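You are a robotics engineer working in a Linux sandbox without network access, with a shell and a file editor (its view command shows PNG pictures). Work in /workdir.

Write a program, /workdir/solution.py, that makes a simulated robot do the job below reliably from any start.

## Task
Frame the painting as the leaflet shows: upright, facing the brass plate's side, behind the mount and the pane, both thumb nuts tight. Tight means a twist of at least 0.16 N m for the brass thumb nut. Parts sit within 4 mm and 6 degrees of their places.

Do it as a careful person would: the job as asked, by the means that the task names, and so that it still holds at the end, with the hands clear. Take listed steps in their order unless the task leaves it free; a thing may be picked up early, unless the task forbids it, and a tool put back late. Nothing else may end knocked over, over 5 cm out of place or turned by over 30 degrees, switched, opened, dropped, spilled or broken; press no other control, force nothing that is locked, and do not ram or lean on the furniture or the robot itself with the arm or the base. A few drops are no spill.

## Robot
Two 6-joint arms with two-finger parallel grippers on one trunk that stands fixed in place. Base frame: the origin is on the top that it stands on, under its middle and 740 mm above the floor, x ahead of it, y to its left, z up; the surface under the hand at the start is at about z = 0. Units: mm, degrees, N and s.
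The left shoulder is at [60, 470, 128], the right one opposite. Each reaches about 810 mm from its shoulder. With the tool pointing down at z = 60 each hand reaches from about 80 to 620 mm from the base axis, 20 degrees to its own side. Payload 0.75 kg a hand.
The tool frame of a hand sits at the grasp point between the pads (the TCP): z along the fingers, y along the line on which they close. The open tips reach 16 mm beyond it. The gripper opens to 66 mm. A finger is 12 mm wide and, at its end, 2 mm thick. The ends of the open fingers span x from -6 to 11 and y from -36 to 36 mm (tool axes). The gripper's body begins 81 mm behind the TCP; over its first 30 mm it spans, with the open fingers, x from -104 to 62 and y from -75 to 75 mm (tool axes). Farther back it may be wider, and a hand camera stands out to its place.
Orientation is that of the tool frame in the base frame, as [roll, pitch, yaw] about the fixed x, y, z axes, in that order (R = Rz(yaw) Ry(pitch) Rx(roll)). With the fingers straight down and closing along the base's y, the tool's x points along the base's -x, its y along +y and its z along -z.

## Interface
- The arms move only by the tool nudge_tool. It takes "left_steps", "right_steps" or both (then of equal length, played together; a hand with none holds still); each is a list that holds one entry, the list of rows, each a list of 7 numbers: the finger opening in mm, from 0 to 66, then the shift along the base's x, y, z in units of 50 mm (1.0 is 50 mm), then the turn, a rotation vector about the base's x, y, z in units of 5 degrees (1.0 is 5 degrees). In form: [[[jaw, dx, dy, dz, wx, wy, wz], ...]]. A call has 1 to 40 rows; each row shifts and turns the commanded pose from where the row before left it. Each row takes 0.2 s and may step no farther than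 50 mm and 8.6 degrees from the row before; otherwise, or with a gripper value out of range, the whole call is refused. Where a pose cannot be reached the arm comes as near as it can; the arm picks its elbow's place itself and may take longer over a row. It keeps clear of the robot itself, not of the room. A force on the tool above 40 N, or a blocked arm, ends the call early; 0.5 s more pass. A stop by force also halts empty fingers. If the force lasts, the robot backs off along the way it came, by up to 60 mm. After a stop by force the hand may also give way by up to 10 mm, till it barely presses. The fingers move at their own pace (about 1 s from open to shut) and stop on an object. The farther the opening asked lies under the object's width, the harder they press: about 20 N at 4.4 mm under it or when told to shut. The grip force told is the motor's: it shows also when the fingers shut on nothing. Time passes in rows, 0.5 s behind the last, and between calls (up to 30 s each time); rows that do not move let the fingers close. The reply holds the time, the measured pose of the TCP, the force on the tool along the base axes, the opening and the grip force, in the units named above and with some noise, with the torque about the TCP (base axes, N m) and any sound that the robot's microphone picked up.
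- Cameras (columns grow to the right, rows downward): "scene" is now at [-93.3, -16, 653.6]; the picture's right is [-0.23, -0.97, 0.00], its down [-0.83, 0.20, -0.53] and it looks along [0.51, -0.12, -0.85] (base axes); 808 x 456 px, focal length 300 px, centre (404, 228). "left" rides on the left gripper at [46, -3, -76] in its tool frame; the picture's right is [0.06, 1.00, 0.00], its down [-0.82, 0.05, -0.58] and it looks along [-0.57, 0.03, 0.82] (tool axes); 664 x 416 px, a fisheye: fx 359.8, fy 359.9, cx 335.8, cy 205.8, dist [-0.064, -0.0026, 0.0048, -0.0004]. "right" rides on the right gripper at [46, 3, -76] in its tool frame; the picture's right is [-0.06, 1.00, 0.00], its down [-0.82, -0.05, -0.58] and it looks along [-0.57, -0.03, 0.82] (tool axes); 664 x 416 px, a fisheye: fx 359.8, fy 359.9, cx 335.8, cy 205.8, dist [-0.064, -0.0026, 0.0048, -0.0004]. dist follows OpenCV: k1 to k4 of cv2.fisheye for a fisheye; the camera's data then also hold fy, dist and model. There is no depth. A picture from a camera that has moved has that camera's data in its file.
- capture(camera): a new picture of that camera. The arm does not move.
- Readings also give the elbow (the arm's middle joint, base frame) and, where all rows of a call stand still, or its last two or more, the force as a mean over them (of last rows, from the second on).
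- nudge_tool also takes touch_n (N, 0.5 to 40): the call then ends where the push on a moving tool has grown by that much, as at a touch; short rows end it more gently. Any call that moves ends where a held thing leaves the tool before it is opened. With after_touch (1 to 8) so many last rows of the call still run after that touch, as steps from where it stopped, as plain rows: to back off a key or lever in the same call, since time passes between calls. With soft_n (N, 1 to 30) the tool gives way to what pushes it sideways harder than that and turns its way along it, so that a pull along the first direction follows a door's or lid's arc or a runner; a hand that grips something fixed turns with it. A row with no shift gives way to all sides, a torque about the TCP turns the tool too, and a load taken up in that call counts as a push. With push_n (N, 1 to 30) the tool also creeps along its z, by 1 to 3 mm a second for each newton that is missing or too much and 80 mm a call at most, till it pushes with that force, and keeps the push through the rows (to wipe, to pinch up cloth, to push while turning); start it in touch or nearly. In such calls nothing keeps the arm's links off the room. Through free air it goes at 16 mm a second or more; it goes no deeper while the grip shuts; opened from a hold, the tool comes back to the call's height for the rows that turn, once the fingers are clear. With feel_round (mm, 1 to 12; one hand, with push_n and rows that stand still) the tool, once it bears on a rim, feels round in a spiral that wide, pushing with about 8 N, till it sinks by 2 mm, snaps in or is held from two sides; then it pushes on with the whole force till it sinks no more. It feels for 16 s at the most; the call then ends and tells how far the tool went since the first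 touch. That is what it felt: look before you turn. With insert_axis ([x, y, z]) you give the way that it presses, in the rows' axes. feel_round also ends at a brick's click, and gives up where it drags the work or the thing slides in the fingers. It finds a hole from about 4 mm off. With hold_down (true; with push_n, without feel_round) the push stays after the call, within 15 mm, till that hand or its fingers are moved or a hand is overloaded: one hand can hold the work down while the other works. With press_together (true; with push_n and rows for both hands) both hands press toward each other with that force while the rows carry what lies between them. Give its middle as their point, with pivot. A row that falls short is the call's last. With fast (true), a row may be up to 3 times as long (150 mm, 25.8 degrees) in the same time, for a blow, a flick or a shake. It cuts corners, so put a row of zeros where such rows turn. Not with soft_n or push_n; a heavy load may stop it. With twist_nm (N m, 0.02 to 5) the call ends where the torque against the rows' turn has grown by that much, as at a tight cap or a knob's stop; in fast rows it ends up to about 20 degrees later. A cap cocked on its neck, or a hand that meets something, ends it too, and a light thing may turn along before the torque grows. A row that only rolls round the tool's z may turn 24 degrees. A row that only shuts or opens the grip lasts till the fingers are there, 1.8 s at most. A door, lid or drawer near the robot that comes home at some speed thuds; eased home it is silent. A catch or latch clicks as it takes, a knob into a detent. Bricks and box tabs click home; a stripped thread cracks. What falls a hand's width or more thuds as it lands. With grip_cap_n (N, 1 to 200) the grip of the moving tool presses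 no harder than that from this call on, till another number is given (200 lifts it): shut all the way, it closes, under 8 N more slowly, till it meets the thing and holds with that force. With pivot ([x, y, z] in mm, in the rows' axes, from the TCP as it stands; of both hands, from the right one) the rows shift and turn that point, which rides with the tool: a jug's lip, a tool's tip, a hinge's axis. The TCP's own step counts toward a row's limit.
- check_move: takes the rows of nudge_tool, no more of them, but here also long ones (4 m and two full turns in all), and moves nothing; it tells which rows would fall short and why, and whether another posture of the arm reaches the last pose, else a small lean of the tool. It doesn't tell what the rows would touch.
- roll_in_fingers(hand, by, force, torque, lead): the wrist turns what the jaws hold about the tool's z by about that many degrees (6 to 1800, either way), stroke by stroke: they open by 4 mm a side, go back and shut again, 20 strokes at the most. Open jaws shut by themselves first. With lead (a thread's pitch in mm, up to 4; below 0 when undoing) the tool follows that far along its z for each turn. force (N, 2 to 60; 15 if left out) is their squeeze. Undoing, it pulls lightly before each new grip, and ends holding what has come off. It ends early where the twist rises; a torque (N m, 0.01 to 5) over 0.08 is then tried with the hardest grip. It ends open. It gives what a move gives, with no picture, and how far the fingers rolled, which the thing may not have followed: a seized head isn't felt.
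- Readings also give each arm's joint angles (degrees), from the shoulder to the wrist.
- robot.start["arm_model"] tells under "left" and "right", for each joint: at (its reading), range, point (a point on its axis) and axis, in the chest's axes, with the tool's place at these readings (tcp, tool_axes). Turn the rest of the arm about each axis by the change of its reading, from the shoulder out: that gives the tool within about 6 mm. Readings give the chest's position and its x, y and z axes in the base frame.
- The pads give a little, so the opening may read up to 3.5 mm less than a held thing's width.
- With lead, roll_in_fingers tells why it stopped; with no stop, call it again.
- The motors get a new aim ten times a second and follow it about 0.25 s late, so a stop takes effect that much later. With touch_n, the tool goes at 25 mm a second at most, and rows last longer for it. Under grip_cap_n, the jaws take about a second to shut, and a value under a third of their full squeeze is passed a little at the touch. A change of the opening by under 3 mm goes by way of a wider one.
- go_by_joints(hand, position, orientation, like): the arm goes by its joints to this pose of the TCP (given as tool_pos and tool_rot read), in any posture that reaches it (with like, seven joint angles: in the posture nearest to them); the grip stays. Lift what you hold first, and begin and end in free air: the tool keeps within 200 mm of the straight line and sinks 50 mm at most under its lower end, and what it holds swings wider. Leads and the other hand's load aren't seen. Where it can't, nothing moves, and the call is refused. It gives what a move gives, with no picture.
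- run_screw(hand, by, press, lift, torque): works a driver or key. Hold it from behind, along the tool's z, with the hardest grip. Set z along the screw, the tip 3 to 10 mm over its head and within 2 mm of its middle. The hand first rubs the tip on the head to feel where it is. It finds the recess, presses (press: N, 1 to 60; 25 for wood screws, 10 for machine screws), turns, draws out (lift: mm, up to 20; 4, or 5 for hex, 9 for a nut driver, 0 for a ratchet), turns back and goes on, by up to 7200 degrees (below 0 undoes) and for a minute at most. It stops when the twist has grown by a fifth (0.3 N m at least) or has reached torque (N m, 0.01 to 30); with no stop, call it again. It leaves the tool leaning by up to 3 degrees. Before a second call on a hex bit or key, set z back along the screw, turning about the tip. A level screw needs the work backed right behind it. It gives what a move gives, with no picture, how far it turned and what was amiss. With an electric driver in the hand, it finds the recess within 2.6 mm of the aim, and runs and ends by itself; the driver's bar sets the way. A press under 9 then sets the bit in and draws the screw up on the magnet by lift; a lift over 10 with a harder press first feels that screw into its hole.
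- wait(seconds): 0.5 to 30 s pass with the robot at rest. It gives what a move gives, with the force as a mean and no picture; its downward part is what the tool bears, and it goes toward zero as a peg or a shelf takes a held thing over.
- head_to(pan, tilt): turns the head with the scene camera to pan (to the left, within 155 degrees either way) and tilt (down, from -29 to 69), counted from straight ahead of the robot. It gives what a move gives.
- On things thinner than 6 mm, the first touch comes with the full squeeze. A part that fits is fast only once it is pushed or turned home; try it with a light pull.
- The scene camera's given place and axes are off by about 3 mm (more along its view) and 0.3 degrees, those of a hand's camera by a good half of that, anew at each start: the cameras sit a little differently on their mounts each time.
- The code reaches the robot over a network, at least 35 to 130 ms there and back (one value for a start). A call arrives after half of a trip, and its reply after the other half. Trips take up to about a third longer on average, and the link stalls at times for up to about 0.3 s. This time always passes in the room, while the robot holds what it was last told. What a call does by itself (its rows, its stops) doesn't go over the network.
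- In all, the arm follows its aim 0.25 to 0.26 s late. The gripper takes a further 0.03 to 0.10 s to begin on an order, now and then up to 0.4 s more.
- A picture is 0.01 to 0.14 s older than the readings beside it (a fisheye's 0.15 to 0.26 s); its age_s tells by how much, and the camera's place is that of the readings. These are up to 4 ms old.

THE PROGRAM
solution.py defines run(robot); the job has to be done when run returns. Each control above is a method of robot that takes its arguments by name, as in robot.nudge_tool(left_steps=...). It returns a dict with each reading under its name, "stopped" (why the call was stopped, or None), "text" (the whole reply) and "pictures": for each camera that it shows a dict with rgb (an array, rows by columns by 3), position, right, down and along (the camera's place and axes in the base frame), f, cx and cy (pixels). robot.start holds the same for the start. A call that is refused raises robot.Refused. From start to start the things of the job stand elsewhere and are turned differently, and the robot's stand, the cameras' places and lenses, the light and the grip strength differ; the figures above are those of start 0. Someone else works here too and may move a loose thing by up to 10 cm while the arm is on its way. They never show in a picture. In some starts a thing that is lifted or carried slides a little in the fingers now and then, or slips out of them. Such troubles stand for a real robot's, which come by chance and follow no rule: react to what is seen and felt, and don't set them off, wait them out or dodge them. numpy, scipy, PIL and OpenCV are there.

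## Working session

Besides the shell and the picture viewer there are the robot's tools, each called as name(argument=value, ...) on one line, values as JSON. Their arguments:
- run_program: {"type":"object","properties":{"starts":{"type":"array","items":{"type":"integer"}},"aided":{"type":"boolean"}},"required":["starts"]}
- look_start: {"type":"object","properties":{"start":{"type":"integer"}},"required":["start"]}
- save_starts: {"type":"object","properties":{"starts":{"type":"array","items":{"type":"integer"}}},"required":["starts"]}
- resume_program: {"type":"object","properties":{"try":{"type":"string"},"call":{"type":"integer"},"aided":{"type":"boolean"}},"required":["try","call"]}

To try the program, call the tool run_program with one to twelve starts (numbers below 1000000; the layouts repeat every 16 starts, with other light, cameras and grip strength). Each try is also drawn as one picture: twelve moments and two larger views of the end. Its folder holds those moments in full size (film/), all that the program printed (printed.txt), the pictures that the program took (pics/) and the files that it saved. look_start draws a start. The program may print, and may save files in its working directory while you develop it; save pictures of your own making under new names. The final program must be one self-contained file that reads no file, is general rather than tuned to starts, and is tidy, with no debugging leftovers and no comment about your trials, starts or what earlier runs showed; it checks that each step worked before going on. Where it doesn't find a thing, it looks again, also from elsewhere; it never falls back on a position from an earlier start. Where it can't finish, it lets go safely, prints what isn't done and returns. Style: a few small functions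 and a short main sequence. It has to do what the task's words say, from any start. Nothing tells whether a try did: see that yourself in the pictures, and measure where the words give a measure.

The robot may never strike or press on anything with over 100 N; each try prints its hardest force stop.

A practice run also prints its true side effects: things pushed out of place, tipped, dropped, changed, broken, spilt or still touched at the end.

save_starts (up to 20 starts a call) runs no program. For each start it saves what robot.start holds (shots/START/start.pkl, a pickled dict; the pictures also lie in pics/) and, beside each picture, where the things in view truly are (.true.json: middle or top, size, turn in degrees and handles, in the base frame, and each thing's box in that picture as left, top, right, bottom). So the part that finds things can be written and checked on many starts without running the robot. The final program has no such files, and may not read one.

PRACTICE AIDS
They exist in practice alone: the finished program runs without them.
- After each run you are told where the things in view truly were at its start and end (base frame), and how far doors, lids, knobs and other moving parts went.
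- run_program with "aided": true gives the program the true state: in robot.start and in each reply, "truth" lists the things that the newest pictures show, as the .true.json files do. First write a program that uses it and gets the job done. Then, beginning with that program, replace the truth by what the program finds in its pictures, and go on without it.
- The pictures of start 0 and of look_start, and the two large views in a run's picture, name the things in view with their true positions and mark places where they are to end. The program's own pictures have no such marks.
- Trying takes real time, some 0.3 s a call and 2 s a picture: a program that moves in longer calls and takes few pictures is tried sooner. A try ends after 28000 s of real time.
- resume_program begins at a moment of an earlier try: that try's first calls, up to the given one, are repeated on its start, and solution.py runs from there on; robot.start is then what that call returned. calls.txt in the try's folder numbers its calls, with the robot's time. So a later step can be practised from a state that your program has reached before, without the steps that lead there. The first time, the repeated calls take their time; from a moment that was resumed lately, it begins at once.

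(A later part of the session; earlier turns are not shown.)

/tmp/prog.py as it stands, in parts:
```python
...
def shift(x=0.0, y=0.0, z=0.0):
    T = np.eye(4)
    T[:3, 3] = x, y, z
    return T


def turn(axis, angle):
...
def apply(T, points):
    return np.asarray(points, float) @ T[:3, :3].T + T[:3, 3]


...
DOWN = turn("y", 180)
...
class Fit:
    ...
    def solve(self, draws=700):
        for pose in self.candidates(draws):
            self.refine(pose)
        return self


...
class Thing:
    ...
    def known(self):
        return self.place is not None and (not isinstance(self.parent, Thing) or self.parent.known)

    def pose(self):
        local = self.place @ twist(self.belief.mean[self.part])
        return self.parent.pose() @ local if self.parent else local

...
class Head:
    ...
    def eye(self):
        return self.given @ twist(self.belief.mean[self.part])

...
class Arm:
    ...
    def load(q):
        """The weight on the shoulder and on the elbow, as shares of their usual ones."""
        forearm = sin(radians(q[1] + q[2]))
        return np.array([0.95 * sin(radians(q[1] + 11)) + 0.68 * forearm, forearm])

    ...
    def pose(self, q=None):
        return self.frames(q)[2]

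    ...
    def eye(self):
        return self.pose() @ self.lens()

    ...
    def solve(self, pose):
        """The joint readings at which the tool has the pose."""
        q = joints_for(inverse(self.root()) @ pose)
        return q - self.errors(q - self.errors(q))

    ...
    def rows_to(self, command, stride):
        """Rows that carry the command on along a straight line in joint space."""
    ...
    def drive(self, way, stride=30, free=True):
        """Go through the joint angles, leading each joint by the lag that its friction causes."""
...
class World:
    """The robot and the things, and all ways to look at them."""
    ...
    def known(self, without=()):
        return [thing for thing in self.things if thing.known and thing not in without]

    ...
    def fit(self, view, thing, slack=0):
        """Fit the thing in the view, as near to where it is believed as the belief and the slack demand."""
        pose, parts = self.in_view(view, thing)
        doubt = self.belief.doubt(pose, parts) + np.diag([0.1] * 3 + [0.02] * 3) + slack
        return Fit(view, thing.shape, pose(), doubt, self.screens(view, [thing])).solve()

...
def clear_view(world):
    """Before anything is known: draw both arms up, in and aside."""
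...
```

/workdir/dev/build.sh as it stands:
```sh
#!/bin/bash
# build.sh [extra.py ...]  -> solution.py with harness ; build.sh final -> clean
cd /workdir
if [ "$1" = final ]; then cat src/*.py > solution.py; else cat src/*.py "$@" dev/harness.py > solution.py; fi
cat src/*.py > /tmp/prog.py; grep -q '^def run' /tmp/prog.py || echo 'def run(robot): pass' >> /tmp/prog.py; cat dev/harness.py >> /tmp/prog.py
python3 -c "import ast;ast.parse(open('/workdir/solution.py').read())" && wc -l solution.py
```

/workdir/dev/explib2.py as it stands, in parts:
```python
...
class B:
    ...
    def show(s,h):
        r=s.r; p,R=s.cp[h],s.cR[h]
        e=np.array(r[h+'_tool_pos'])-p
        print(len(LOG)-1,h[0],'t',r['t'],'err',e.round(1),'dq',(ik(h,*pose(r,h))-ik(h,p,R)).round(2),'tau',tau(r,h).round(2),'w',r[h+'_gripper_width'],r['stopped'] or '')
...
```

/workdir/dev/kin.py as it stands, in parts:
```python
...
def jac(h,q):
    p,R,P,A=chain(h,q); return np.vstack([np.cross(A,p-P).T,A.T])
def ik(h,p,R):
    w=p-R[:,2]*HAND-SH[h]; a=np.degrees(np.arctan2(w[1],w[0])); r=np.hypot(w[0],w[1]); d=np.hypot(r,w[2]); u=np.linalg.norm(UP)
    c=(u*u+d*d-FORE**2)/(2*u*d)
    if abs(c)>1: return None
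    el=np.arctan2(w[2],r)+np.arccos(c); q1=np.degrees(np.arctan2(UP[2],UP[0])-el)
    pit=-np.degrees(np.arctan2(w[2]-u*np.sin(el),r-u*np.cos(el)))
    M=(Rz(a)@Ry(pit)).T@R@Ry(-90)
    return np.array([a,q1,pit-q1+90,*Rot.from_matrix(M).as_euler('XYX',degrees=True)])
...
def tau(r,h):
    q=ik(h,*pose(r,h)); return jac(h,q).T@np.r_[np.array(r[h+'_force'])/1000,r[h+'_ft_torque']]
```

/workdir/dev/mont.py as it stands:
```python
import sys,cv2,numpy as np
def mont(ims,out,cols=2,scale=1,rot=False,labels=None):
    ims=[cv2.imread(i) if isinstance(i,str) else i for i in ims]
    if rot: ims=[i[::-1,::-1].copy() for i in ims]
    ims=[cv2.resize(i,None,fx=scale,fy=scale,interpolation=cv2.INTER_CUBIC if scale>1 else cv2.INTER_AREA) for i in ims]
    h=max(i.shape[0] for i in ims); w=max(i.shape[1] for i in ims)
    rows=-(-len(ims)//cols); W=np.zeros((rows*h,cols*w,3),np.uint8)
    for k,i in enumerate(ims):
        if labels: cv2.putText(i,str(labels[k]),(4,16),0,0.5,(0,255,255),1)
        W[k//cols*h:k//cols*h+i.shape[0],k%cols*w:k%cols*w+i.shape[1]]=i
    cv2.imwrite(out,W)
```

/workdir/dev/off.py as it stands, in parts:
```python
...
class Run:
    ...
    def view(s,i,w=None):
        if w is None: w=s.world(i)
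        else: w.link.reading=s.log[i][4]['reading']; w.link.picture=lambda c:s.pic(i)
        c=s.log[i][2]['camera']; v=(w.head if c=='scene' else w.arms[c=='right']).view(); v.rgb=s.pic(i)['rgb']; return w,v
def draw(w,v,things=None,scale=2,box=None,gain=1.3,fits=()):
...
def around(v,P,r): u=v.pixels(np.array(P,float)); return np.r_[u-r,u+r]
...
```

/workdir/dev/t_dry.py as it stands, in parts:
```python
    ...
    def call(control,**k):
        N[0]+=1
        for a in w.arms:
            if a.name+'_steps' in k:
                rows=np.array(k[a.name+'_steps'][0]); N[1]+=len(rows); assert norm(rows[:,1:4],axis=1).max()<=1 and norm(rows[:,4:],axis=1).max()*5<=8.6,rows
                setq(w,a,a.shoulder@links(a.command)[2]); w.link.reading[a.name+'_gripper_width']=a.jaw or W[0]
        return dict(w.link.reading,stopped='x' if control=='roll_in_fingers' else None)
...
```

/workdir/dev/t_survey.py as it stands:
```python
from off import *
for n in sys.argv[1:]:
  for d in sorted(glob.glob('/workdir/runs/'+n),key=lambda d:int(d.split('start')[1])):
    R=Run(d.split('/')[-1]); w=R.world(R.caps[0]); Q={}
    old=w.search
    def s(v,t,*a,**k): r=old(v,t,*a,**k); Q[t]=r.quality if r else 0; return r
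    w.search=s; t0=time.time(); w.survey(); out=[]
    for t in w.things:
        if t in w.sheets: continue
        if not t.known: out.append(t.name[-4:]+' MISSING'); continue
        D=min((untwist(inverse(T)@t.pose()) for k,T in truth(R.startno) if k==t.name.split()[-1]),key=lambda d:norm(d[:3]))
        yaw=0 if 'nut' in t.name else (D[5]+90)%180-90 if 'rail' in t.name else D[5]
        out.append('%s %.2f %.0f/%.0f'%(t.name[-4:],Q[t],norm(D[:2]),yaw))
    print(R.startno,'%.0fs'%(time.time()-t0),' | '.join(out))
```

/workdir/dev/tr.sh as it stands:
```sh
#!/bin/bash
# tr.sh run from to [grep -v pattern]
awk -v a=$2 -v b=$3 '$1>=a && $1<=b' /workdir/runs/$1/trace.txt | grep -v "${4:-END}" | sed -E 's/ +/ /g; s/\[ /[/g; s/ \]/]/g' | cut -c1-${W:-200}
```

```bash
cd /workdir && grep -n '> fit_part' runs/008*/trace.txt | cut -c1-60; W=185 dev/tr.sh 008_start3 150 197 'fit top\|fit pane\|fit mo\|choose\|fit side\|fit pl\|^[0-9]* <\|END' | awk '/inspect left pa/{p=1} p' | head -48
```

```text
runs/008_start3/trace.txt:59:28 > fit_part  
runs/008_start3/trace.txt:220:66 > fit_part  
runs/008_start3/trace.txt:405:115 > fit_part  
runs/008_start6/trace.txt:59:28 > fit_part  
runs/008_start6/trace.txt:278:87 > fit_part  
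runs/008_start6/trace.txt:451:125 > fit_part  
runs/008_start6/trace.txt:650:174 > fit_part  
runs/008_start6/trace.txt:813:209 > fit_part  
```

```bash
cd /workdir && W=185 dev/tr.sh 008_start3 115 150 'fit top\|fit pane\|fit mo\|choose\|fit side\|fit pl\|^[0-9]* <\|END\|move' | head -48
```

```text
115 capture scene
115 fit painting 3 q 0.81 n 51 sh 0.78 d [0.2 0. -0. -0. -0.1 -0.]
115 = True side8[279.5 87.5 35.4 | -0.1 0.0 90.6] mid [279.5 83.6 87.4] TRUE [280.0, 83.0, 88.0] 91.00 0
115 > fit_part 
115 > inspect left painting3[165.0 295.1 13.2 | 0.1 0.2 -30.9] grip[-0.0 -1.9 101.5 | 180.0 10.0 90.0]
117 capture left
117 fit painting 3 q 0.79 n 30 sh 0.45 d [0.3 -0.2 0. -0. -0.3 0.1]
117 fit* painting 3 q 0.80 n 30 sh 0.45 d [0.3 1.8 -0.1 -0. -0.3 0.1]
117 = True painting3[165.5 294.9 13.2 | 0.0 -0.0 -30.9] mid [165.5 294.9 64.2] TRUE [167.0, 294.0, 65.0] -121.00 0
117 > pick left painting3[165.5 294.9 13.2 | 0.0 -0.0 -30.9] grip[-0.0 -1.9 101.5 | 180.0 10.0 90.0]
119 capture left
119 fit painting 3 q 0.79 n 29 sh 0.43 d [0.1 -0.1 0.1 -0. -0.2 0.1]
119 fit* painting 3 q 0.81 n 30 sh 0.45 d [0.1 -1.3 -0. -0. -0.1 0.1]
119 = True painting3[165.8 294.9 13.2 | 0.0 -0.1 -30.9] mid [165.7 295. 64.2] TRUE [167.0, 294.0, 65.0] -121.00 0
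124 capture left
124 fit painting 3 q 0.68 n 29 sh 0.45 d [0.4 -0.3 0.2 -0.1 -0.3 0.1]
124 fit* painting 3 q 0.76 n 28 sh 0.44 d [0.4 -0.8 0.7 0.2 -0.3 0.2]
124 = True painting3[166.4 299.1 46.6 | 1.1 0.1 -30.4] mid [165.9 298.1 97.6] TRUE [168.0, 298.0, 98.0] -121.00 1 inhand [17.4 0.4 97.7 | -170.3 0.3 89.9]
124 > insert painting3[166.4 299.1 46.6 | 1.1 0.1 -30.4] grip[-0.0 -1.9 101.5 | 180.0 10.0 90.0] 0
127 capture left
127 fit painting 3 q 0.66 n 29 sh 0.45 d [0.7 -0.3 -0.7 -0.9 -0.3 -0.1]
127 fit* painting 3 q 0.71 n 29 sh 0.45 d [0.8 -2. -0. -2.2 -0.4 -0.2]
127 = True painting3[294.7 0.2 161.7 | -1.2 -0.5 0.5] mid [294.2 1.3 212.7] TRUE [294.0, 0.0, 211.0] -90.00 0 inhand [16.9 1.2 96.7 | -171.7 0.7 90.0]
128 capture right
128 fit painting 3 q 0.64 n 60 sh 0.94 d [-0.4 0.2 -1.8 1.2 0. 0.1]
128 fit* painting 3 q 0.71 n 60 sh 0.94 d [-0.6 0.3 -1.9 1.3 0. -0.]
128 = True painting3[294.5 0.4 159.8 | 0.1 -0.5 0.5] mid [294.1 0.3 210.8] TRUE [294.0, 0.0, 211.0] -90.00 0 inhand [17.4 0.9 98.7 | -170.4 0.6 90.0]
129 capture scene
129 fit painting 3 q 0.90 n 53 sh 0.83 d [0.2 0. 0.2 0. 0. 0.]
129 fit* painting 3 q 0.91 n 53 sh 0.83 d [-0. 0.2 0.6 0.2 0. 0.]
129 = True painting3[294.7 0.5 159.8 | 0.1 -0.5 0.6] mid [294.3 0.4 210.8] TRUE [294.0, 0.0, 211.0] -90.00 0 inhand [17.5 1.0 98.6 | -170.4 0.6 90.0]
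130 > line_up painting3[292.6 0.3 146.3 | -0.4 -0.4 0.4] grip[-0.0 -1.9 101.5 | 180.0 10.0 90.0] (left right)
139 capture left
139 fit painting 3 q 0.70 n 28 sh 0.44 d [0.3 -0.1 0.3 -0.1 -0.1 -0.]
139 fit* painting 3 q 0.76 n 25 sh 0.66 d [0. -4.3 1.2 -2.7 0. -0.1]
139 = True painting3[291.6 -4.6 146.4 | -3.1 0.0 0.1] mid [291.6 -1.8 197.3] TRUE [291.0, -1.0, 196.0] -90.00 1 inhand [13.1 1.0 97.9 | -173.0 0.6 90.1]
140 capture right
140 fit painting 3 q 0.60 n 59 sh 0.92 d [-0.8 3. -0.8 2.1 0.4 0.1]
140 fit* painting 3 q 0.76 n 59 sh 0.92 d [-0.7 3.4 -1. 2.4 0.2 0.]
140 = True painting3[291.1 -1.2 145.2 | -0.7 0.3 0.1] mid [291.3 -0.5 196.2] TRUE [291.0, 0.0, 196.0] -90.00 1 inhand [16.7 0.5 98.5 | -170.6 0.3 90.0]
149 capture left
149 fit painting 3 q 0.69 n 33 sh 0.57 d [0.1 -0.1 0.1 -0.1 0. -0.]
149 fit* painting 3 q 0.72 n 37 sh 0.49 d [0.8 1.5 1.1 0.2 -0.4 0.]
149 = True painting3[291.6 -0.9 140.3 | -0.3 0.6 0.3] mid [292.1 -0.7 191.3] TRUE [292.0, -1.0, 191.0] -90.00 1 inhand [16.6 0.6 98.4 | -170.7 0.3 90.0]
150 capture right
150 fit painting 3 q 0.78 n 58 sh 0.91 d [-0. -0.2 0. 0.2 0.1 -0.]
150 fit* painting 3 q 0.78 n 58 sh 0.91 d [-0. -0.2 0.1 0.2 0.1 -0.]
150 = True painting3[291.6 -1.0 140.3 | -0.1 0.6 0.3] mid [292.1 -0.9 191.3] TRUE [292.0, -1.0, 191.0] -90.00 1 inhand [16.6 0.5 98.3 | -170.6 0.3 90.0]
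```

```bash
cd /workdir && W=150 dev/tr.sh 008_start3 130 197 'fit\|choose\|^[0-9]* <\|END\|capture' | sed 's/painting3//; s/ t [0-9.]* / /' | awk '!/ = /||NR%2==0' | head -70; cd dev; cat > show.py <<'E'
from off import *
# show.py run scale radius focus-index calls...
R=Run(sys.argv[1]); sc=float(sys.argv[2]); r=int(sys.argv[3]); k=int(sys.argv[4]); ims=[]
for i in map(int,sys.argv[5:]):
    w,v=R.view(i); t=w.things[k]
    nxt=[j for j in R.log if j>i and R.log[j][1]!='nudge_tool'][0]
    f=w.fit(v,t)
    box=around(v,apply(t.pose(),np.mean(t.shape.hull[0],0)),r) if r else None
    im=draw(w,v,[x for x in w.known() if x is not t and x is not w.leaflet],sc,box,1.5,[f])
    ims.append(im if v.camera is w.head else im[::-1,::-1].copy())
mont(ims,'../pics/a.png',max(1,min(len(ims),int(1400/ims[0].shape[1]))),labels=sys.argv[5:])
E
python3 show.py 008_start3 1.6 210 3 149 150
```

```text
130 move l 5 [292.0 0.2 246.4 | -179.7 10.0 90.4] lag [-0.19 2.62 -0.11 0.23 0.19 -0.18] w 1.70 F [9.4, -18.8, 8.5] 
130 > line_up [292.6 0.3 146.3 | -0.4 -0.4 0.4] grip[-0.0 -1.9 101.5 | 180.0 10.0 90.0] (left right)
131 move l 6 [292.4 -2.3 227.2 | -178.4 8.1 90.5] lag [-0.13 0.32 0.12 0.23 0.03 -0.12] w 1.70 F [1.1, -2.1, 4.3] 
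132 move l 6 [290.3 1.7 244.8 | -179.0 9.6 90.4] lag [-0.1 2.7 -0.2 0.29 0.57 -0.14] w 1.70 F [7.9, -13.3, 4.1] 
133 move l 5 [292.0 -3.6 239.5 | -178.9 10.0 90.4] lag [-0.08 0.17 0.69 0.06 -0.11 -0.15] w 1.70 F [-8.0, 15.3, -7.8] 
134 move l 5 [289.6 1.8 244.2 | -179.0 9.8 90.4] lag [-0.08 2.22 0.62 0.01 -0.16 -0.3] w 1.70 F [9.7, -17.7, 7.8] 
135 move l 5 [290.9 1.0 240.2 | -179.0 9.5 90.1] lag [-0.07 -0.04 1.32 0.19 -0.35 -0.01] w 1.70 F [-5.6, 8.4, -2.6] 
136 move l 3 [291.5 -0.3 240.8 | -179.1 9.5 90.0] lag [-0.11 0.47 0.54 0.34 0.1 0.02] w 1.70 F [-8.5, 15.8, -9.4] 
137 move l 5 [290.5 -1.1 245.3 | -179.1 10.2 90.2] lag [-0.13 2.34 0.2 0.14 0.05 0.02] w 1.70 F [9.6, -17.8, 7.7] 
138 move l 3 [291.6 -0.2 244.9 | -179.3 10.0 90.2] lag [-0.08 2.31 0.12 0.1 0.07 0.1] w 1.70 F [8.0, -13.6, 5.7] 
140 = True [291.1 -1.2 145.2 | -0.7 0.3 0.1] mid [291.3 -0.5 196.2] TRUE [291.0, 0.0, 196.0] -90.00 1 inhand [16.7 0.5 98.5 | -170.6 0.3 90.0
141 move l 3 [290.9 0.9 242.5 | -179.2 9.5 90.3] lag [-0.13 2.24 0.31 0.19 0.11 0.04] w 1.70 F [6.6, -12.9, 4.2] 
142 move l 3 [290.7 1.0 243.6 | -179.1 9.7 90.2] lag [-0.1 2.09 0.95 0.07 0.03 0.15] w 1.70 F [3.4, -6.9, 0.1] 
143 move l 3 [290.8 1.0 244.1 | -179.2 9.7 90.2] lag [-0.12 2.1 0.83 0.16 0.09 0.09] w 1.70 F [3.0, -7.9, 0.3] 
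144 move l 5 [291.6 -0.1 243.7 | -179.2 9.8 90.2] lag [-0.07 0.17 0.37 0.11 0.14 0.12] w 1.70 F [-0.8, 2.9, 1.1] 
145 move l 3 [291.7 -0.9 241.3 | -179.2 9.6 90.3] lag [-0.12 0.44 0.04 0.14 0.08 0.14] w 1.70 F [-1.3, 4.3, -1.8] 
146 move l 5 [290.8 1.3 241.5 | -179.2 9.5 90.2] lag [-0.11 2.07 0.86 0.19 -0.24 0.21] w 1.70 F [7.5, -13.2, 5.2] 
147 move l 3 [290.7 1.7 248.8 | -179.4 10.0 90.1] lag [-0.1 1.97 -0.06 0.17 0.52 0.27] w 1.70 F [-4.2, 7.5, -8.1] 
148 move l 5 [292.4 -0.9 240.1 | -179.1 9.5 90.5] lag [-0.04 0.36 0.09 0.12 0.06 0.2] w 1.70 F [-4.1, 7.4, -0.2] 
150 = True [291.6 -1.0 140.3 | -0.1 0.6 0.3] mid [292.1 -0.9 191.3] TRUE [292.0, -1.0, 191.0] -90.00 1 inhand [16.6 0.5 98.3 | -170.6 0.3 90.
151 move l 5 [292.2 0.2 240.3 | -179.1 9.5 90.5] lag [-0.02 2.35 0.75 0.13 -0.14 0.16] w 1.70 F [5.8, -11.0, 1.4] 
152 move l 3 [291.4 1.0 244.6 | -179.3 10.0 90.3] lag [-0.01 2.02 0.85 0.23 -0.2 0.02] w 1.70 F [10.3, -17.4, 7.9] 
153 move l 4 [291.6 0.7 242.4 | -179.3 10.0 90.2] lag [-0.01 -0.01 1.43 0.23 -0.69 0.11] w 1.70 F [3.7, -5.5, 5.2] 
154 move l 3 [291.6 -0.4 243.0 | -179.3 10.1 90.2] lag [-0.05 0.25 0.88 0.19 -0.11 0.27] w 1.70 F [-7.0, 14.3, -9.9] 
155 move l 3 [290.8 0.9 243.0 | -178.9 9.7 90.2] lag [-0.02 0.35 0.66 0.08 0.15 0.33] w 1.70 F [-8.7, 14.8, -9.4] 
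156 move l 3 [290.8 0.8 243.1 | -179.0 9.7 90.2] lag [-0.06 0.34 0.66 0.18 0.11 0.3] w 1.70 F [-7.0, 13.0, -8.0] 
157 move l 3 [290.8 0.7 243.1 | -179.0 9.7 90.3] lag [-0.04 0.4 0.56 0.1 0.18 0.28] w 1.70 F [-8.6, 14.5, -7.7] 
158 move l 3 [290.9 0.6 243.2 | -179.0 9.7 90.7] lag [-0.06 0.38 0.58 0.03 0.11 -0.12] w 1.70 F [-5.5, 10.0, -5.2] 
160 = True [289.4 -1.2 143.7 | -1.3 0.9 0.5] mid [290.2 -0.1 194.7] TRUE [290.0, 0.0, 194.0] -90.00 2 inhand [15.2 0.1 98.6 | -171.5 0.1 90.0
161 move l 3 [292.0 0.4 239.3 | -179.2 9.5 90.3] lag [-0.05 0.41 1.19 -0. -0.47 0.] w 1.70 F [-2.5, 5.1, -2.3] 
162 move l 3 [291.3 1.9 238.6 | -178.8 8.4 90.3] lag [-0.1 -0.44 1.89 0.12 -0.73 0.33] w 1.70 F [-7.4, 14.5, -9.4] 
163 move l 3 [291.3 1.0 237.9 | -178.4 8.1 90.4] lag [-0.09 0.21 0.59 -0.02 0. 0.23] w 1.70 F [-9.3, 15.5, -9.1] 
164 move l 5 [292.0 0.8 243.3 | -178.7 8.7 90.7] lag [-0.06 2.25 0.34 0.04 0.38 -0.15] w 1.70 F [1.4, -2.3, -3.1] 
165 move l 3 [292.2 0.3 245.3 | -178.9 8.9 90.3] lag [-0.06 2.28 -0.08 0.01 0.58 -0.05] w 1.70 F [2.4, -4.9, -0.2] 
166 move l 5 [292.8 -0.6 237.1 | -178.8 8.4 90.5] lag [-0.08 -0.4 1.23 0.13 -0.38 -0.04] w 1.70 F [2.9, -2.6, 5.9] 
167 move l 6 [292.6 0.8 244.2 | -179.1 8.9 90.4] lag [-0.07 2.31 0.76 0.22 -0.01 -0.04] w 1.70 F [7.3, -13.2, 4.7] 
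168 move l 5 [293.3 -0.8 239.0 | -179.0 9.0 90.5] lag [-0.01 -0.48 1.72 0.21 -1.02 -0.04] w 1.70 F [0.7, 0.7, 4.1] 
170 = True [291.8 -1.8 139.2 | -0.9 0.9 0.5] mid [292.5 -1. 190.1] TRUE [292.0, -1.0, 190.0] -90.00 1 inhand [14.7 0.2 98.6 | -171.8 0.2 89.9
171 move l 5 [293.0 1.7 236.3 | -178.4 8.2 90.4] lag [0.13 -0.33 0.56 0.11 -0.39 -0.08] w 1.70 F [2.9, -3.5, 7.6] 
172 move l 7 [294.6 -1.5 235.7 | 179.4 9.3 90.6] lag [0.03 2.27 -0.21 0.24 0.45 0.03] w 1.70 F [9.7, -16.4, 8.3] 
174 = True [295.6 -7.0 135.8 | -3.9 -0.6 0.8] mid [295. -3.6 186.7] TRUE [295.0, -3.0, 187.0] -89.00 4 inhand [10.6 0.0 99.5 | -174.6 0.0 89.
175 move l 6 [293.9 -0.8 240.0 | 179.9 8.2 90.9] lag [-0.02 -0.1 1.3 0.27 -0.52 0.04] w 1.70 F [-8.2, 15.9, -9.2] 
176 move l 4 [290.9 -1.7 238.5 | -179.5 4.8 90.1] lag [-0.13 0.09 0.8 -0.18 -0.63 0.19] w 2.00 F [-9.1, 14.1, -9.4] 
176 > line_up [290.1 0.5 138.4 | 0.6 0.5 0.1] grip[-0.0 -1.9 101.5 | 180.0 10.0 90.0] (left right)
177 move l 5 [290.5 0.9 240.9 | -179.6 4.5 90.2] lag [-0.13 2.46 1.01 0.05 -0.22 0.1] w 1.70 F [2.4, -5.2, -1.6] 
178 move l 5 [291.3 -1.5 238.2 | -179.4 4.4 90.2] lag [-0.12 0.65 0.37 0.29 0.22 0.04] w 1.70 F [-8.7, 16.8, -10.1] 
179 move l 5 [290.9 -1.5 241.1 | -179.4 4.7 90.2] lag [-0.1 2.75 0.33 0.12 0.48 0.07] w 1.70 F [4.1, -6.8, -0.3] 
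180 move l 3 [291.6 -2.8 244.2 | -179.8 5.5 90.1] lag [-0.12 2.41 0.72 0.21 -0.16 0.09] w 1.70 F [2.3, -4.6, -1.3] 
181 move l 3 [290.8 -1.5 247.0 | -179.7 5.4 90.1] lag [-0.11 2.97 -0.27 0.13 0.6 0.09] w 1.70 F [-0.8, 1.8, -6.3] 
182 move l 5 [291.9 -3.1 244.6 | -179.9 5.6 90.2] lag [-0.12 0.13 0.68 0.26 -0.19 0.09] w 1.70 F [-2.9, 4.7, -0.5] 
183 move l 5 [290.2 0.3 248.3 | -179.8 5.5 90.3] lag [-0.11 2.34 0.53 0.22 0.02 -0.03] w 1.70 F [1.8, -4.1, -2.3] 
184 move l 5 [290.3 -1.0 244.0 | -179.6 5.3 90.2] lag [-0.11 -0.18 1.18 0.05 -0.29 -0.] w 1.70 F [-2.9, 3.9, -1.1] 
185 = True [289.9 0.3 143.8 | 0.0 0.3 0.4] mid [290.2 0.3 194.8] TRUE [290.0, -2.0, 195.0] -90.00 4 inhand [10.6 0.2 99.5 | -174.7 0.1 89.8]
187 move l 3 [292.2 1.7 238.3 | -178.3 1.1 90.0] lag [-0.08 0.29 0.99 0.08 -0.31 0.19] w 1.70 F [-7.6, 12.7, -7.8] 
188 move l 3 [293.5 -1.8 235.4 | -178.3 1.4 90.3] lag [-0.07 1.19 0.55 0.32 -0.07 0.2] w 1.70 F [5.9, -10.9, 9.1] 
189 move l 5 [292.4 0.1 246.2 | -178.7 2.2 90.3] lag [-0.09 3.33 -1.7 0.3 1.27 -0.26] w 1.70 F [-0.8, 0.8, -4.6] 
190 move l 5 [294.4 -2.0 238.4 | -178.4 2.0 89.8] lag [0.06 0.64 -0.37 0.16 0.14 0.26] w 1.70 F [-5.1, 10.7, -3.5] 
191 move l 6 [291.9 0.1 250.9 | 179.6 2.3 90.4] lag [0.1 2.98 -0.99 0.04 0.81 0.16] w 1.70 F [2.6, -5.1, 0.4] 
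192 move l 5 [290.7 -3.9 239.9 | -179.7 1.8 90.2] lag [-0.04 -0.1 1.98 0.33 -0.89 0.09] w 1.70 F [3.1, -5.5, 4.4] 
193 move l 5 [288.3 2.3 248.6 | -179.8 1.5 90.0] lag [-0.05 2.33 0.52 -0.01 -0.06 0.16] w 1.70 F [7.6, -15.6, 6.3] 
194 move l 5 [291.4 -2.7 238.9 | -179.7 1.0 90.0] lag [-0.03 1.69 -1.55 0.11 1.1 0.24] w 1.70 F [-2.7, 7.0, -2.7] 
195 = True [290.1 -0.3 138.8 | 0.3 0.1 -0.0] mid [290.2 -0.6 189.8] TRUE [289.0, -2.0, 188.0] -90.00 6 inhand [4.4 0.6 99.3 | -178.7 0.4 89.9
197 move l 23 [272.5 59.2 236.2 | 175.3 -0.5 86.8] lag [0.36 -59.6 114.64 2.19 -60.84 3.66] w 2.30 F [-3.3, 12.6, -7.3] stopped in row 20 (le
197 TROUBLE the left arm was stopped: stopped in row 20 (left hand): the force on the tool passed its limit at 40 N (the readings are from after the s
197 Traceback (most recent call last):
```

View /workdir/pics/a.png

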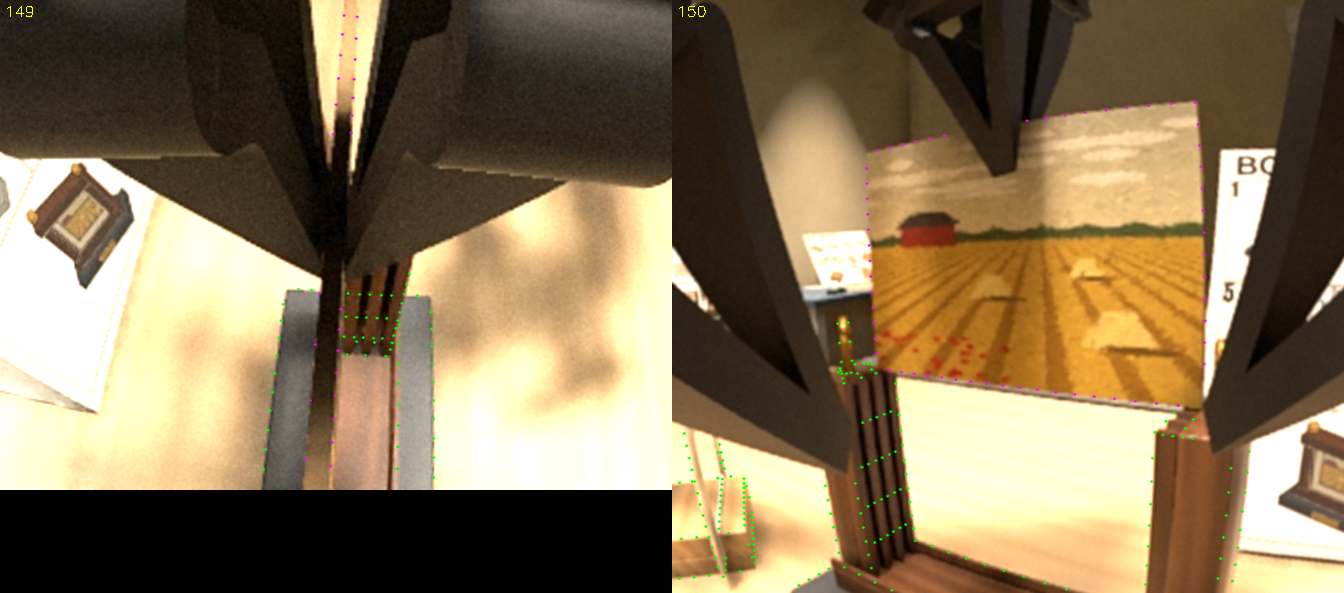

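```bash
cd /workdir/dev; cat > jl.py <<'E'
from off import *
R=Run(sys.argv[1]); prev=None
for i,e in R.log.items():
    if e[1]!='nudge_tool': 
        if i==int(sys.argv[2])-1: print(e[4]['arms'][0][3],e[4]['arms'][1][3])
        continue
    k=int('right_steps' in e[2]); c,q=e[4][k]
    if prev and int(sys.argv[2])<=i<=int(sys.argv[3]): print(i,'dc',(c-prev[k][0]),'dq',(q-prev[k][1]),'lag',(q-c)[[1,2,4]],'q2 %.0f'%q[2])
    prev=e[4]
E
python3 jl.py 008_start3 130 158 | sed -E 's/ +/ /g'; python3 - <<'E'
from off import *
R=Run('008_start3'); print(R.log[131][3]['text'][:700])
E
```

```text
[[-0.28 -0.95 -0.49 0.05 -0.18 -0.23]
 [-0.34 2.32 0.75 0.04 0.72 -0.33]] [[ 0.37 0.19 -0.35 -0.15 -0.07 -0.15]
 [ 0.21 2.69 -0.35 0.38 0.77 0.28]]
130 dc [-0.05 -2.19 6.31 -0.38 -4.34 0.31] dq [-0.03 -2.68 7.4 -0.23 -5.07 0.41] lag [ 2.62 -0.11 0.19] q2 43
131 dc [ 0. 4.02 0.45 -0.38 0. 0. ] dq [ 0.05 1.72 0.68 -0.37 -0.16 0.07] lag [0.32 0.12 0.03] q2 44
132 dc [ 0. -4.15 0. -0.14 0. 0. ] dq [ 0.03 -1.77 -0.32 -0.09 0.54 -0.02] lag [ 2.7 -0.2 0.57] q2 44
133 dc [ 0. 3.54 -1.49 -0.11 0. 0. ] dq [ 0.02 1.01 -0.6 -0.34 -0.68 -0.02] lag [ 0.17 0.69 -0.11] q2 43
134 dc [ 0. -3.55 1.66 0.19 0. 0.17] dq [-0. -1.49 1.59 0.14 -0.05 0.02] lag [ 2.22 0.62 -0.16] q2 45
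135 dc [ 0. 2.66 -0.63 0. 0. 0.09] dq [ 0.01 0.39 0.08 0.19 -0.19 0.38] lag [-0.04 1.32 -0.35] q2 45
136 dc [ 0. 0. -0.21 -0.1 0. 0.05] dq [-0.04 0.51 -0.99 0.05 0.46 0.09] lag [0.47 0.54 0.1 ] q2 44
137 dc [ 0. -2.14 0. -0.1 0. -0.3 ] dq [-0.03 -0.28 -0.33 -0.3 -0.05 -0.31] lag [2.34 0.2 0.05] q2 43
138 dc [0. 0. 0.19 0.3 0. 0. ] dq [ 0.05 -0.03 0.11 0.26 0.02 0.08] lag [2.31 0.12 0.07] q2 44
141 dc [ 0. 0. 0.35 0. 0. -0.03] dq [-0.05 -0.07 0.54 0.08 0.04 -0.09] lag [2.24 0.31 0.11] q2 44
142 dc [ 0. 0. -0.57 0. 0. 0. ] dq [ 0.03 -0.15 0.07 -0.11 -0.07 0.11] lag [2.09 0.95 0.03] q2 44
143 dc [0. 0. 0. 0. 0. 0.03] dq [-0.03 0.01 -0.12 0.09 0.06 -0.03] lag [2.1 0.83 0.09] q2 44
144 dc [0. 2.25 0. 0. 0. 0. ] dq [ 0.05 0.32 -0.46 -0.06 0.05 0.02] lag [0.17 0.37 0.14] q2 44
145 dc [ 0. 0. 0.32 0. 0. -0.13] dq [-0.04 0.27 -0.01 0.03 -0.06 -0.11] lag [0.44 0.04 0.08] q2 44
146 dc [ 0. -2.3 0.28 0. 0. 0. ] dq [ 0. -0.68 1.1 0.05 -0.33 0.07] lag [ 2.07 0.86 -0.24] q2 45
147 dc [ 0. 0. -0.31 0. 0. -0.03] dq [ 0.01 -0.09 -1.23 -0.02 0.76 0.02] lag [ 1.97 -0.06 0.52] q2 43
148 dc [ 0. 2.51 0. 0. 0. -0.14] dq [ 0.06 0.89 0.15 -0.05 -0.46 -0.2 ] lag [0.36 0.09 0.06] q2 44
151 dc [ 0. -2.35 -0.11 0. 0. 0. ] dq [ 0.03 -0.36 0.56 0.02 -0.21 -0.04] lag [ 2.35 0.75 -0.14] q2 44
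152 dc [ 0. -0.2 0. -0.2 0. 0.39] dq [ 0.01 -0.53 0.1 -0.11 -0.06 0.25] lag [ 2.02 0.85 -0.2 ] q2 44
153 dc [0. 1.95 0. 0. 0. 0. ] dq [ 0. -0.08 0.58 0.01 -0.49 0.09] lag [-0.01 1.43 -0.69] q2 45
154 dc [ 0. 0. 0. 0. -0.39 -0.25] dq [-0.04 0.27 -0.55 -0.04 0.19 -0.09] lag [ 0.25 0.88 -0.11] q2 44
155 dc [0. 0. 0. 0. 0.37 0. ] dq [ 0.03 0.1 -0.22 -0.11 0.63 0.06] lag [0.35 0.66 0.15] q2 44
156 dc [0. 0. 0. 0. 0. 0.] dq [-0.04 -0.02 0. 0.1 -0.04 -0.03] lag [0.34 0.66 0.11] q2 44
157 dc [ 0. 0. 0. 0. 0. -0.08] dq [ 0.02 0.06 -0.1 -0.08 0.07 -0.09] lag [0.4 0.56 0.18] q2 44
158 dc [0. 0. 0. 0.14 0. 0. ] dq [-0.02 -0.02 0.02 0.07 -0.07 -0.4 ] lag [0.38 0.58 0.11] q2 44
t: 272.1
left_tool_pos: [287.7, -4.1, 228.4]
left_tool_rot: [-175.0, 10.8, 91.0]
left_force: [1.1, -2.1, 4.3]
left_mean force: [0.78, -2.59, 4.0]
left_ft_torque: [0.17, 0.03, 0.0]
left_gripper_width: 1.7
left_gripper_force: 32.6
left_joint angles: [60.7, 32.0, 0.0, 43.9, 9.6, 96.8, -27.0]
left_elbow: [162.0, 287.0, 351.0]
right_tool_pos: [189.2, -90.1, 172.5]
right_tool_rot: [-179.7, 41.0, -146.0]
right_force: [-0.4, -0.3, 4.7]
right_mean force: [-0.43, -0.27, 3.15]
right_ft_torque: [-0.19, -0.01, -0.12]
right_gripper_width: 66.0
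right_gripper_force: 0.0
right_joint angles: [86.3, -5.8, 0.0, 117.2, -43.0, 49.9, 75.4]
right_elbow: [62.1, -440.9, 432.9]
left joints allow a turn about the tool'
```

```bash
cd /workdir/dev; python3 - <<'E'
from off import *
R=Run('008_start3'); X=[];C=[]
for i,e in R.log.items():
    if 127<i<197:
        if e[1]=='nudge_tool': r=e[3]; X.append(r['right_tool_pos']+[x%360 for x in r['right_tool_rot']]+r['right_joint angles'])
        elif e[2]['camera']=='right':
            p=e[3]['pictures']['right']; C.append(np.r_[p['position'],Rotation.from_matrix(np.array([p['right'],p['down'],p['along']]).T).as_euler('xyz',degrees=True)])
np.set_printoptions(precision=3)
X=np.array(X); print(X.std(0)); print(X[:6]); print(np.array(C).std(0)); print(np.array(C)[:4])
print(R.log[131][3]['text'][660:]); print(R.log[128][3].keys())
E
```

```text
[0.144 0.202 1.169 0.186 0.081 0.148 0.043 0.139 0.    0.065 0.044 0.038 0.044]
[[189.2 -89.9 173.  180.2  41.  214.   86.3  -5.9   0.  117.1 -43.   49.9  75.4]
 [189.2 -90.1 172.5 180.3  41.  214.   86.3  -5.8   0.  117.2 -43.   49.9  75.4]
 [189.  -90.3 172.2 180.3  40.9 214.   86.3  -5.8   0.  117.2 -43.   49.9  75.5]
 [189.  -90.4 171.9 180.3  40.9 214.   86.3  -5.8   0.  117.2 -43.   49.9  75.5]
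 [188.9 -90.6 171.5 180.4  40.9 214.   86.3  -5.8   0.  117.3 -43.   49.9  75.5]
 [188.9 -90.6 171.2 180.4  40.9 214.1  86.3  -5.8   0.  117.3 -43.   49.9  75.5]]
[0.196 0.312 1.559 0.115 0.186 0.021]
[[ 116.3   -133.1    200.9    103.71    -2.149  121.212]
 [ 116.    -134.1    198.1    103.961   -1.835  121.23 ]
 [ 115.9   -134.     197.1    103.993   -1.723  121.269]
 [ 115.8   -133.9    196.6    104.023   -1.661  121.281]]
left joints allow a turn about the tool's z of: [140.0, -200.0]
chest position: [-0.0, 0.2, 127.9]
chest axes: [[1.0, 0.0, 0.0], [0.0, 1.0, 0.0], [0.0, 0.0, 1.0]]
head pan, tilt: [-0.1, 55.0]
dict_keys(['stopped', 'text', 'taken', 'truth', 'pictures'])
```

```bash
cd /workdir/dev; cat > nz.py <<'E'
import sys,pickle
from kin import *
np.set_printoptions(suppress=True,linewidth=200,precision=2)
for run in ('005_start2','005_start12','005_start14'):
  L=[e for e in pickle.load(open(f'../runs/{run}/log.pkl','rb')) if e[0]=='nudge_tool']
  for h in ('left','right'):
    Q=np.array([ik(h,*pose(e[2],h)) for e in L]); C=np.array([ik(h,*e[3][h]) for e in L]); T=np.array([tau(e[2],h) for e in L])
    lag=Q-C; N=np.zeros_like(lag); K=[]
    for j in range(6):
        A=np.c_[T[:,j],np.ones(len(T))]; co=np.linalg.lstsq(A,lag[:,j],rcond=None)[0]; N[:,j]=lag[:,j]-A@co; K.append(co)
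    X=np.array([jac(h,q)@np.radians(n) for q,n in zip(Q,N)]); X[:,3:]=np.degrees(X[:,3:])
    print(run,h,'deg/Nm',np.array(K)[:,0],'mid',np.array(K)[:,1],'tau range',np.percentile(T,90,0)-np.percentile(T,10,0))
    print('   jn',N.std(0),'cart',X.std(0),'lag1',np.array([np.corrcoef(X[1:,k],X[:-1,k])[0,1] for k in range(6)]))
print(Q[0]); print(np.corrcoef(N.T)); print(np.corrcoef(X.T))
E
python3 nz.py
```

```text
005_start2 left deg/Nm [0.3  0.36 0.07 0.51 0.08 2.85] mid [ 0.01  1.04  0.25  0.    0.13 -0.01] tau range [0.65 2.59 5.4  0.4  3.72 0.09]
   jn [0.14 0.66 0.21 0.17 0.18 0.17] cart [1.16 1.22 4.77 0.54 0.5  0.19] lag1 [0.7  0.73 0.86 0.81 0.83 0.46]
005_start2 right deg/Nm [0.33 0.27 0.09 0.05 0.08 2.15] mid [-0.    1.21  0.37  0.    0.01 -0.05] tau range [0.67 3.16 6.03 0.31 3.78 0.07]
   jn [0.14 0.67 0.33 0.12 0.21 0.17] cart [1.02 1.09 5.49 0.62 0.59 0.19] lag1 [0.62 0.69 0.92 0.91 0.91 0.63]
005_start12 left deg/Nm [0.28 0.26 0.11 0.44 0.09 1.28] mid [-0.01  0.94  0.37  0.02  0.01 -0.05] tau range [0.68 2.55 5.32 0.4  3.71 0.07]
   jn [0.15 0.6  0.3  0.17 0.22 0.18] cart [1.14 1.02 4.85 0.56 0.5  0.18] lag1 [0.65 0.7  0.89 0.84 0.84 0.47]
005_start12 right deg/Nm [0.37 0.31 0.1  0.11 0.02 0.87] mid [-0.01  1.23  0.32 -0.02  0.01 -0.07] tau range [0.75 2.9  5.43 0.37 3.43 0.08]
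   jn [0.14 0.64 0.25 0.13 0.16 0.14] cart [1.01 1.14 5.15 0.57 0.57 0.18] lag1 [0.52 0.67 0.91 0.89 0.89 0.4 ]
005_start14 left deg/Nm [0.19 0.35 0.07 0.72 0.05 2.75] mid [-0.    0.92  0.37  0.03  0.05 -0.04] tau range [0.59 2.28 5.02 0.34 3.64 0.07]
   jn [0.14 0.66 0.19 0.17 0.2  0.18] cart [1.12 1.2  4.75 0.57 0.49 0.19] lag1 [0.71 0.77 0.88 0.86 0.83 0.61]
005_start14 right deg/Nm [0.26 0.43 0.11 0.04 0.02 1.23] mid [-0.    1.22  0.35  0.01 -0.   -0.06] tau range [0.68 2.97 5.17 0.39 3.47 0.07]
   jn [0.14 0.7  0.25 0.15 0.2  0.16] cart [1.05 1.21 5.45 0.63 0.58 0.17] lag1 [0.66 0.69 0.86 0.84 0.87 0.43]
[ 48.06  11.27  74.16  -0.1   96.91 -42.33]
[[ 1.    0.16 -0.09 -0.55  0.18  0.39]
 [ 0.16  1.    0.25  0.02  0.2   0.05]
 [-0.09  0.25  1.    0.07 -0.27  0.1 ]
 [-0.55  0.02  0.07  1.   -0.03 -0.17]
 [ 0.18  0.2  -0.27 -0.03  1.   -0.02]
 [ 0.39  0.05  0.1  -0.17 -0.02  1.  ]]
[[ 1.    0.42 -0.53 -0.41  0.4  -0.14]
 [ 0.42  1.   -0.67 -0.59  0.57  0.26]
 [-0.53 -0.67  1.    0.96 -0.96 -0.03]
 [-0.41 -0.59  0.96  1.   -0.94 -0.09]
 [ 0.4   0.57 -0.96 -0.94  1.    0.01]
 [-0.14  0.26 -0.03 -0.09  0.01  1.  ]]
```

```bash
cd /workdir/dev; sed -i "s/T=np.array(\[tau(e\[2\],h) for e in L\])/T=np.array([np.r_[(jac(h,q)[:3].T@e[2][h+'_force'])[:3]\/1000,(jac(h,q)[3:].T@e[2][h+'_ft_torque'])[3:]] for e,q in zip(L,Q)])/; s/('005_start2','005_start12','005_start14')/('005_start2','005_start14')/" nz.py; python3 nz.py | head -15; python3 - <<'E'
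import pickle
from kin import *
np.set_printoptions(suppress=True,linewidth=200,precision=2)
L=[e for e in pickle.load(open(f'../runs/005_start2/log.pkl','rb')) if e[0]=='nudge_tool']; h='left'
Q=np.array([ik(h,*pose(e[2],h)) for e in L]); C=np.array([ik(h,*e[3][h]) for e in L]); T=np.array([(jac(h,q)[:3].T@e[2][h+'_force'])[:3]/1000 for e,q in zip(L,Q)])
for i in range(20,48): print(*['| %5.2f %5.2f %5.2f'%(C[i,j]-C[0,j],Q[i,j]-C[i,j],T[i,j]) for j in range(3)],*['| %5.2f %5.2f'%(C[i,j]-C[0,j],Q[i,j]-C[i,j]) for j in (3,4,5)])
E
```

```text
005_start2 left deg/Nm [0.29 0.36 0.07 1.68 0.44 2.85] mid [ 0.01  1.03  0.25  0.01  0.11 -0.01] tau range [0.68 2.71 5.44 0.18 0.47 0.09]
   jn [0.14 0.65 0.21 0.14 0.19 0.17] cart [1.26 1.33 4.67 0.47 0.44 0.19] lag1 [0.7  0.78 0.81 0.78 0.83 0.5 ]
005_start2 right deg/Nm [0.32 0.25 0.09 0.47 0.28 2.15] mid [-0.    1.21  0.37  0.   -0.03 -0.05] tau range [0.69 3.23 6.06 0.13 0.47 0.07]
   jn [0.14 0.67 0.33 0.12 0.23 0.17] cart [1.17 1.31 5.59 0.57 0.54 0.19] lag1 [0.73 0.76 0.91 0.9  0.91 0.64]
005_start14 left deg/Nm [0.19 0.33 0.07 1.83 0.47 2.75] mid [-0.    0.93  0.37  0.03  0.04 -0.04] tau range [0.59 2.49 5.09 0.18 0.61 0.07]
   jn [0.14 0.66 0.19 0.15 0.19 0.18] cart [1.18 1.29 4.75 0.52 0.44 0.19] lag1 [0.79 0.82 0.85 0.86 0.84 0.64]
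005_start14 right deg/Nm [0.26 0.39 0.11 0.89 0.5  1.23] mid [-0.    1.23  0.34  0.01 -0.01 -0.06] tau range [0.71 3.08 5.33 0.15 0.52 0.07]
   jn [0.14 0.72 0.26 0.14 0.17 0.16] cart [1.07 1.24 5.61 0.62 0.57 0.17] lag1 [0.69 0.72 0.84 0.86 0.88 0.45]
[ 48.06  11.27  74.16  -0.1   96.91 -42.33]
[[ 1.    0.15 -0.09 -0.58  0.15  0.39]
 [ 0.15  1.    0.27 -0.03  0.04  0.05]
 [-0.09  0.27  1.    0.05 -0.46  0.09]
 [-0.58 -0.03  0.05  1.   -0.04 -0.27]
 [ 0.15  0.04 -0.46 -0.04  1.   -0.01]
 [ 0.39  0.05  0.09 -0.27 -0.01  1.  ]]
|  0.90 -0.05 -0.09 | -2.40  1.20  0.18 | -1.85  0.24  0.32 | -0.30  0.09 |  2.10  0.18 | -2.08 -0.06
|  0.82  0.05  0.09 | -1.80  0.67  0.37 | -2.00  0.29  1.68 | -0.90 -0.02 |  1.95  0.31 | -2.08 -0.05
|  0.74  0.14  0.38 | -1.20  0.05 -0.21 | -2.15  0.45  1.37 | -1.50  0.32 |  1.80  0.16 | -2.08 -0.08
|  0.66  0.20 -0.01 | -0.60  0.14  0.43 | -2.30  0.55  2.67 | -2.10  0.00 |  1.65  0.31 | -2.08  0.17
|  0.58  0.09  0.24 |  0.00  0.06  0.70 | -2.45  0.68  3.21 | -2.70 -0.06 |  1.50  0.11 | -2.08  0.01
|  0.43  0.14  0.17 |  0.60  0.03  0.98 | -2.60  0.77  3.59 | -3.30  0.07 |  1.35  0.27 | -2.08 -0.04
|  0.28  0.29 -0.08 |  1.20  0.12  0.14 | -2.45  0.58  2.31 | -2.70 -0.36 |  1.20  0.29 | -2.08 -0.02
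|  0.13  0.13  0.49 |  1.80 -0.16 -1.46 | -2.30  0.34 -0.98 | -2.10  0.13 |  1.05  0.08 | -2.08  0.01
| -0.02  0.20  0.42 |  1.88 -0.08 -1.18 | -2.30  0.41 -0.41 | -1.80 -0.12 |  0.90  0.22 | -2.08 -0.06
| -0.17  0.32  0.11 |  1.96  0.06 -0.59 | -2.30  0.41  0.52 | -1.50 -0.44 |  0.75  0.29 | -2.08 -0.09
|  0.43 -0.25 -0.45 |  1.88  0.16  0.01 | -2.30  0.43  1.53 | -1.20 -0.16 |  0.60  0.32 | -2.08  0.00
|  1.03 -0.28 -0.28 |  1.80  0.27 -1.25 | -2.30  0.40 -1.40 | -1.20 -0.05 |  0.45  0.13 | -2.08 -0.00
|  1.63 -0.34 -0.01 |  1.72  0.39 -0.72 | -2.30  0.37 -0.37 | -1.20  0.10 |  0.30  0.13 | -2.08 -0.04
|  1.78 -0.19 -0.11 |  1.64  0.46  1.26 | -2.30  0.41  3.40 | -1.20  0.10 |  0.15  0.26 | -2.08 -0.05
|  1.93 -0.19  0.16 |  1.56  0.54 -0.12 | -2.30  0.38  1.10 | -1.20  0.13 |  0.00  0.15 | -2.08  0.01
|  2.08 -0.25 -0.15 |  1.48  0.72  0.93 | -2.30  0.22  3.09 | -1.20  0.12 | -0.15  0.36 | -2.08 -0.10
|  2.23 -0.21 -0.26 |  1.40  0.75  0.03 | -2.30  0.33  0.87 | -1.20  0.14 | -0.30  0.31 | -2.08 -0.01
|  2.38 -0.10 -0.00 |  1.32  0.83  1.33 | -2.30  0.22  3.41 | -1.05 -0.08 | -0.45  0.48 | -2.08 -0.05
|  2.23  0.06  0.29 |  1.24  0.93 -0.64 | -2.30  0.19 -1.71 | -0.90 -0.19 | -0.60  0.22 | -2.08 -0.04
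|  2.08  0.21  0.26 |  1.16  1.01 -0.46 | -2.30  0.22 -1.52 | -0.75 -0.34 | -0.75  0.35 | -2.08 -0.04
|  1.93  0.25  0.28 |  1.08  1.09  0.13 | -2.30  0.25 -0.66 | -0.60 -0.29 | -0.15 -0.06 | -2.08 -0.02
|  1.78  0.05  0.13 |  1.00  1.20  0.50 | -2.30  0.22 -0.03 | -0.75 -0.05 |  0.45 -0.08 | -2.08  0.03
|  2.38 -0.18  0.20 |  0.92  1.20 -0.05 | -2.45  0.44 -1.65 | -0.15 -0.12 |  1.05 -0.19 | -2.08  0.06
|  1.78  0.02  0.06 |  0.84  1.28  0.81 | -2.60  0.58  0.33 |  0.45 -0.13 |  1.65 -0.24 | -2.08  0.03
|  1.18  0.09  0.12 |  0.76  1.33  1.37 | -2.52  0.43  2.08 |  1.05 -0.25 |  1.65  0.12 | -2.08  0.06
|  0.58  0.04 -0.03 |  0.16  1.91 -0.68 | -2.44  0.37 -3.81 |  1.65  0.01 |  1.65  0.06 | -2.08  0.04
| -0.02  0.18  0.14 | -0.44  2.14 -0.38 | -2.29  0.27 -3.83 |  2.25 -0.20 |  1.65 -0.08 | -2.08 -0.05
| -0.02  0.04 -0.07 | -1.04  2.23  0.56 | -2.14  0.24 -1.79 |  1.65  0.16 |  1.65 -0.13 | -2.08 -0.12
```

```bash
cd /workdir
cat > dev/x_noise.py <<'E'
def run(robot):
    world = World(robot)
    clear_view(world)
    a = world.arms[0]
    a.drive([a.solve(shift(292, 0, 262) @ turn("z", -64) @ turn("y", -10) @ DOWN)], free=False)
    Z = [66., 0, 0, 0, 0, 0, 0]
    def go(rows): world.link.call("nudge_tool", left_steps=[rows])
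    for _ in range(14): go([Z] * 3)
    for _ in range(10): world.link.call("wait", seconds=1)
    for d in (0.01, 3):
        for k in range(14): go(a.rows_to(a.command + np.eye(6)[5] * d * (-1) ** k, 30) + [Z] * 2)
    for k in range(14): go(a.rows_to(a.command + np.eye(6)[1] * 0.8 * (-1) ** k, 30) + [Z] * 2)
    for k in range(14): go(a.rows_to(a.command + np.eye(6)[1] * 0.8 * (-1) ** k, 30) + [Z] * 10)
    for k in range(14): go(a.rows_to(a.command + np.eye(6)[1] * 0.8 * (-1) ** k, 30))
E
dev/build.sh dev/x_noise.py
```

```text
1506 solution.py
```

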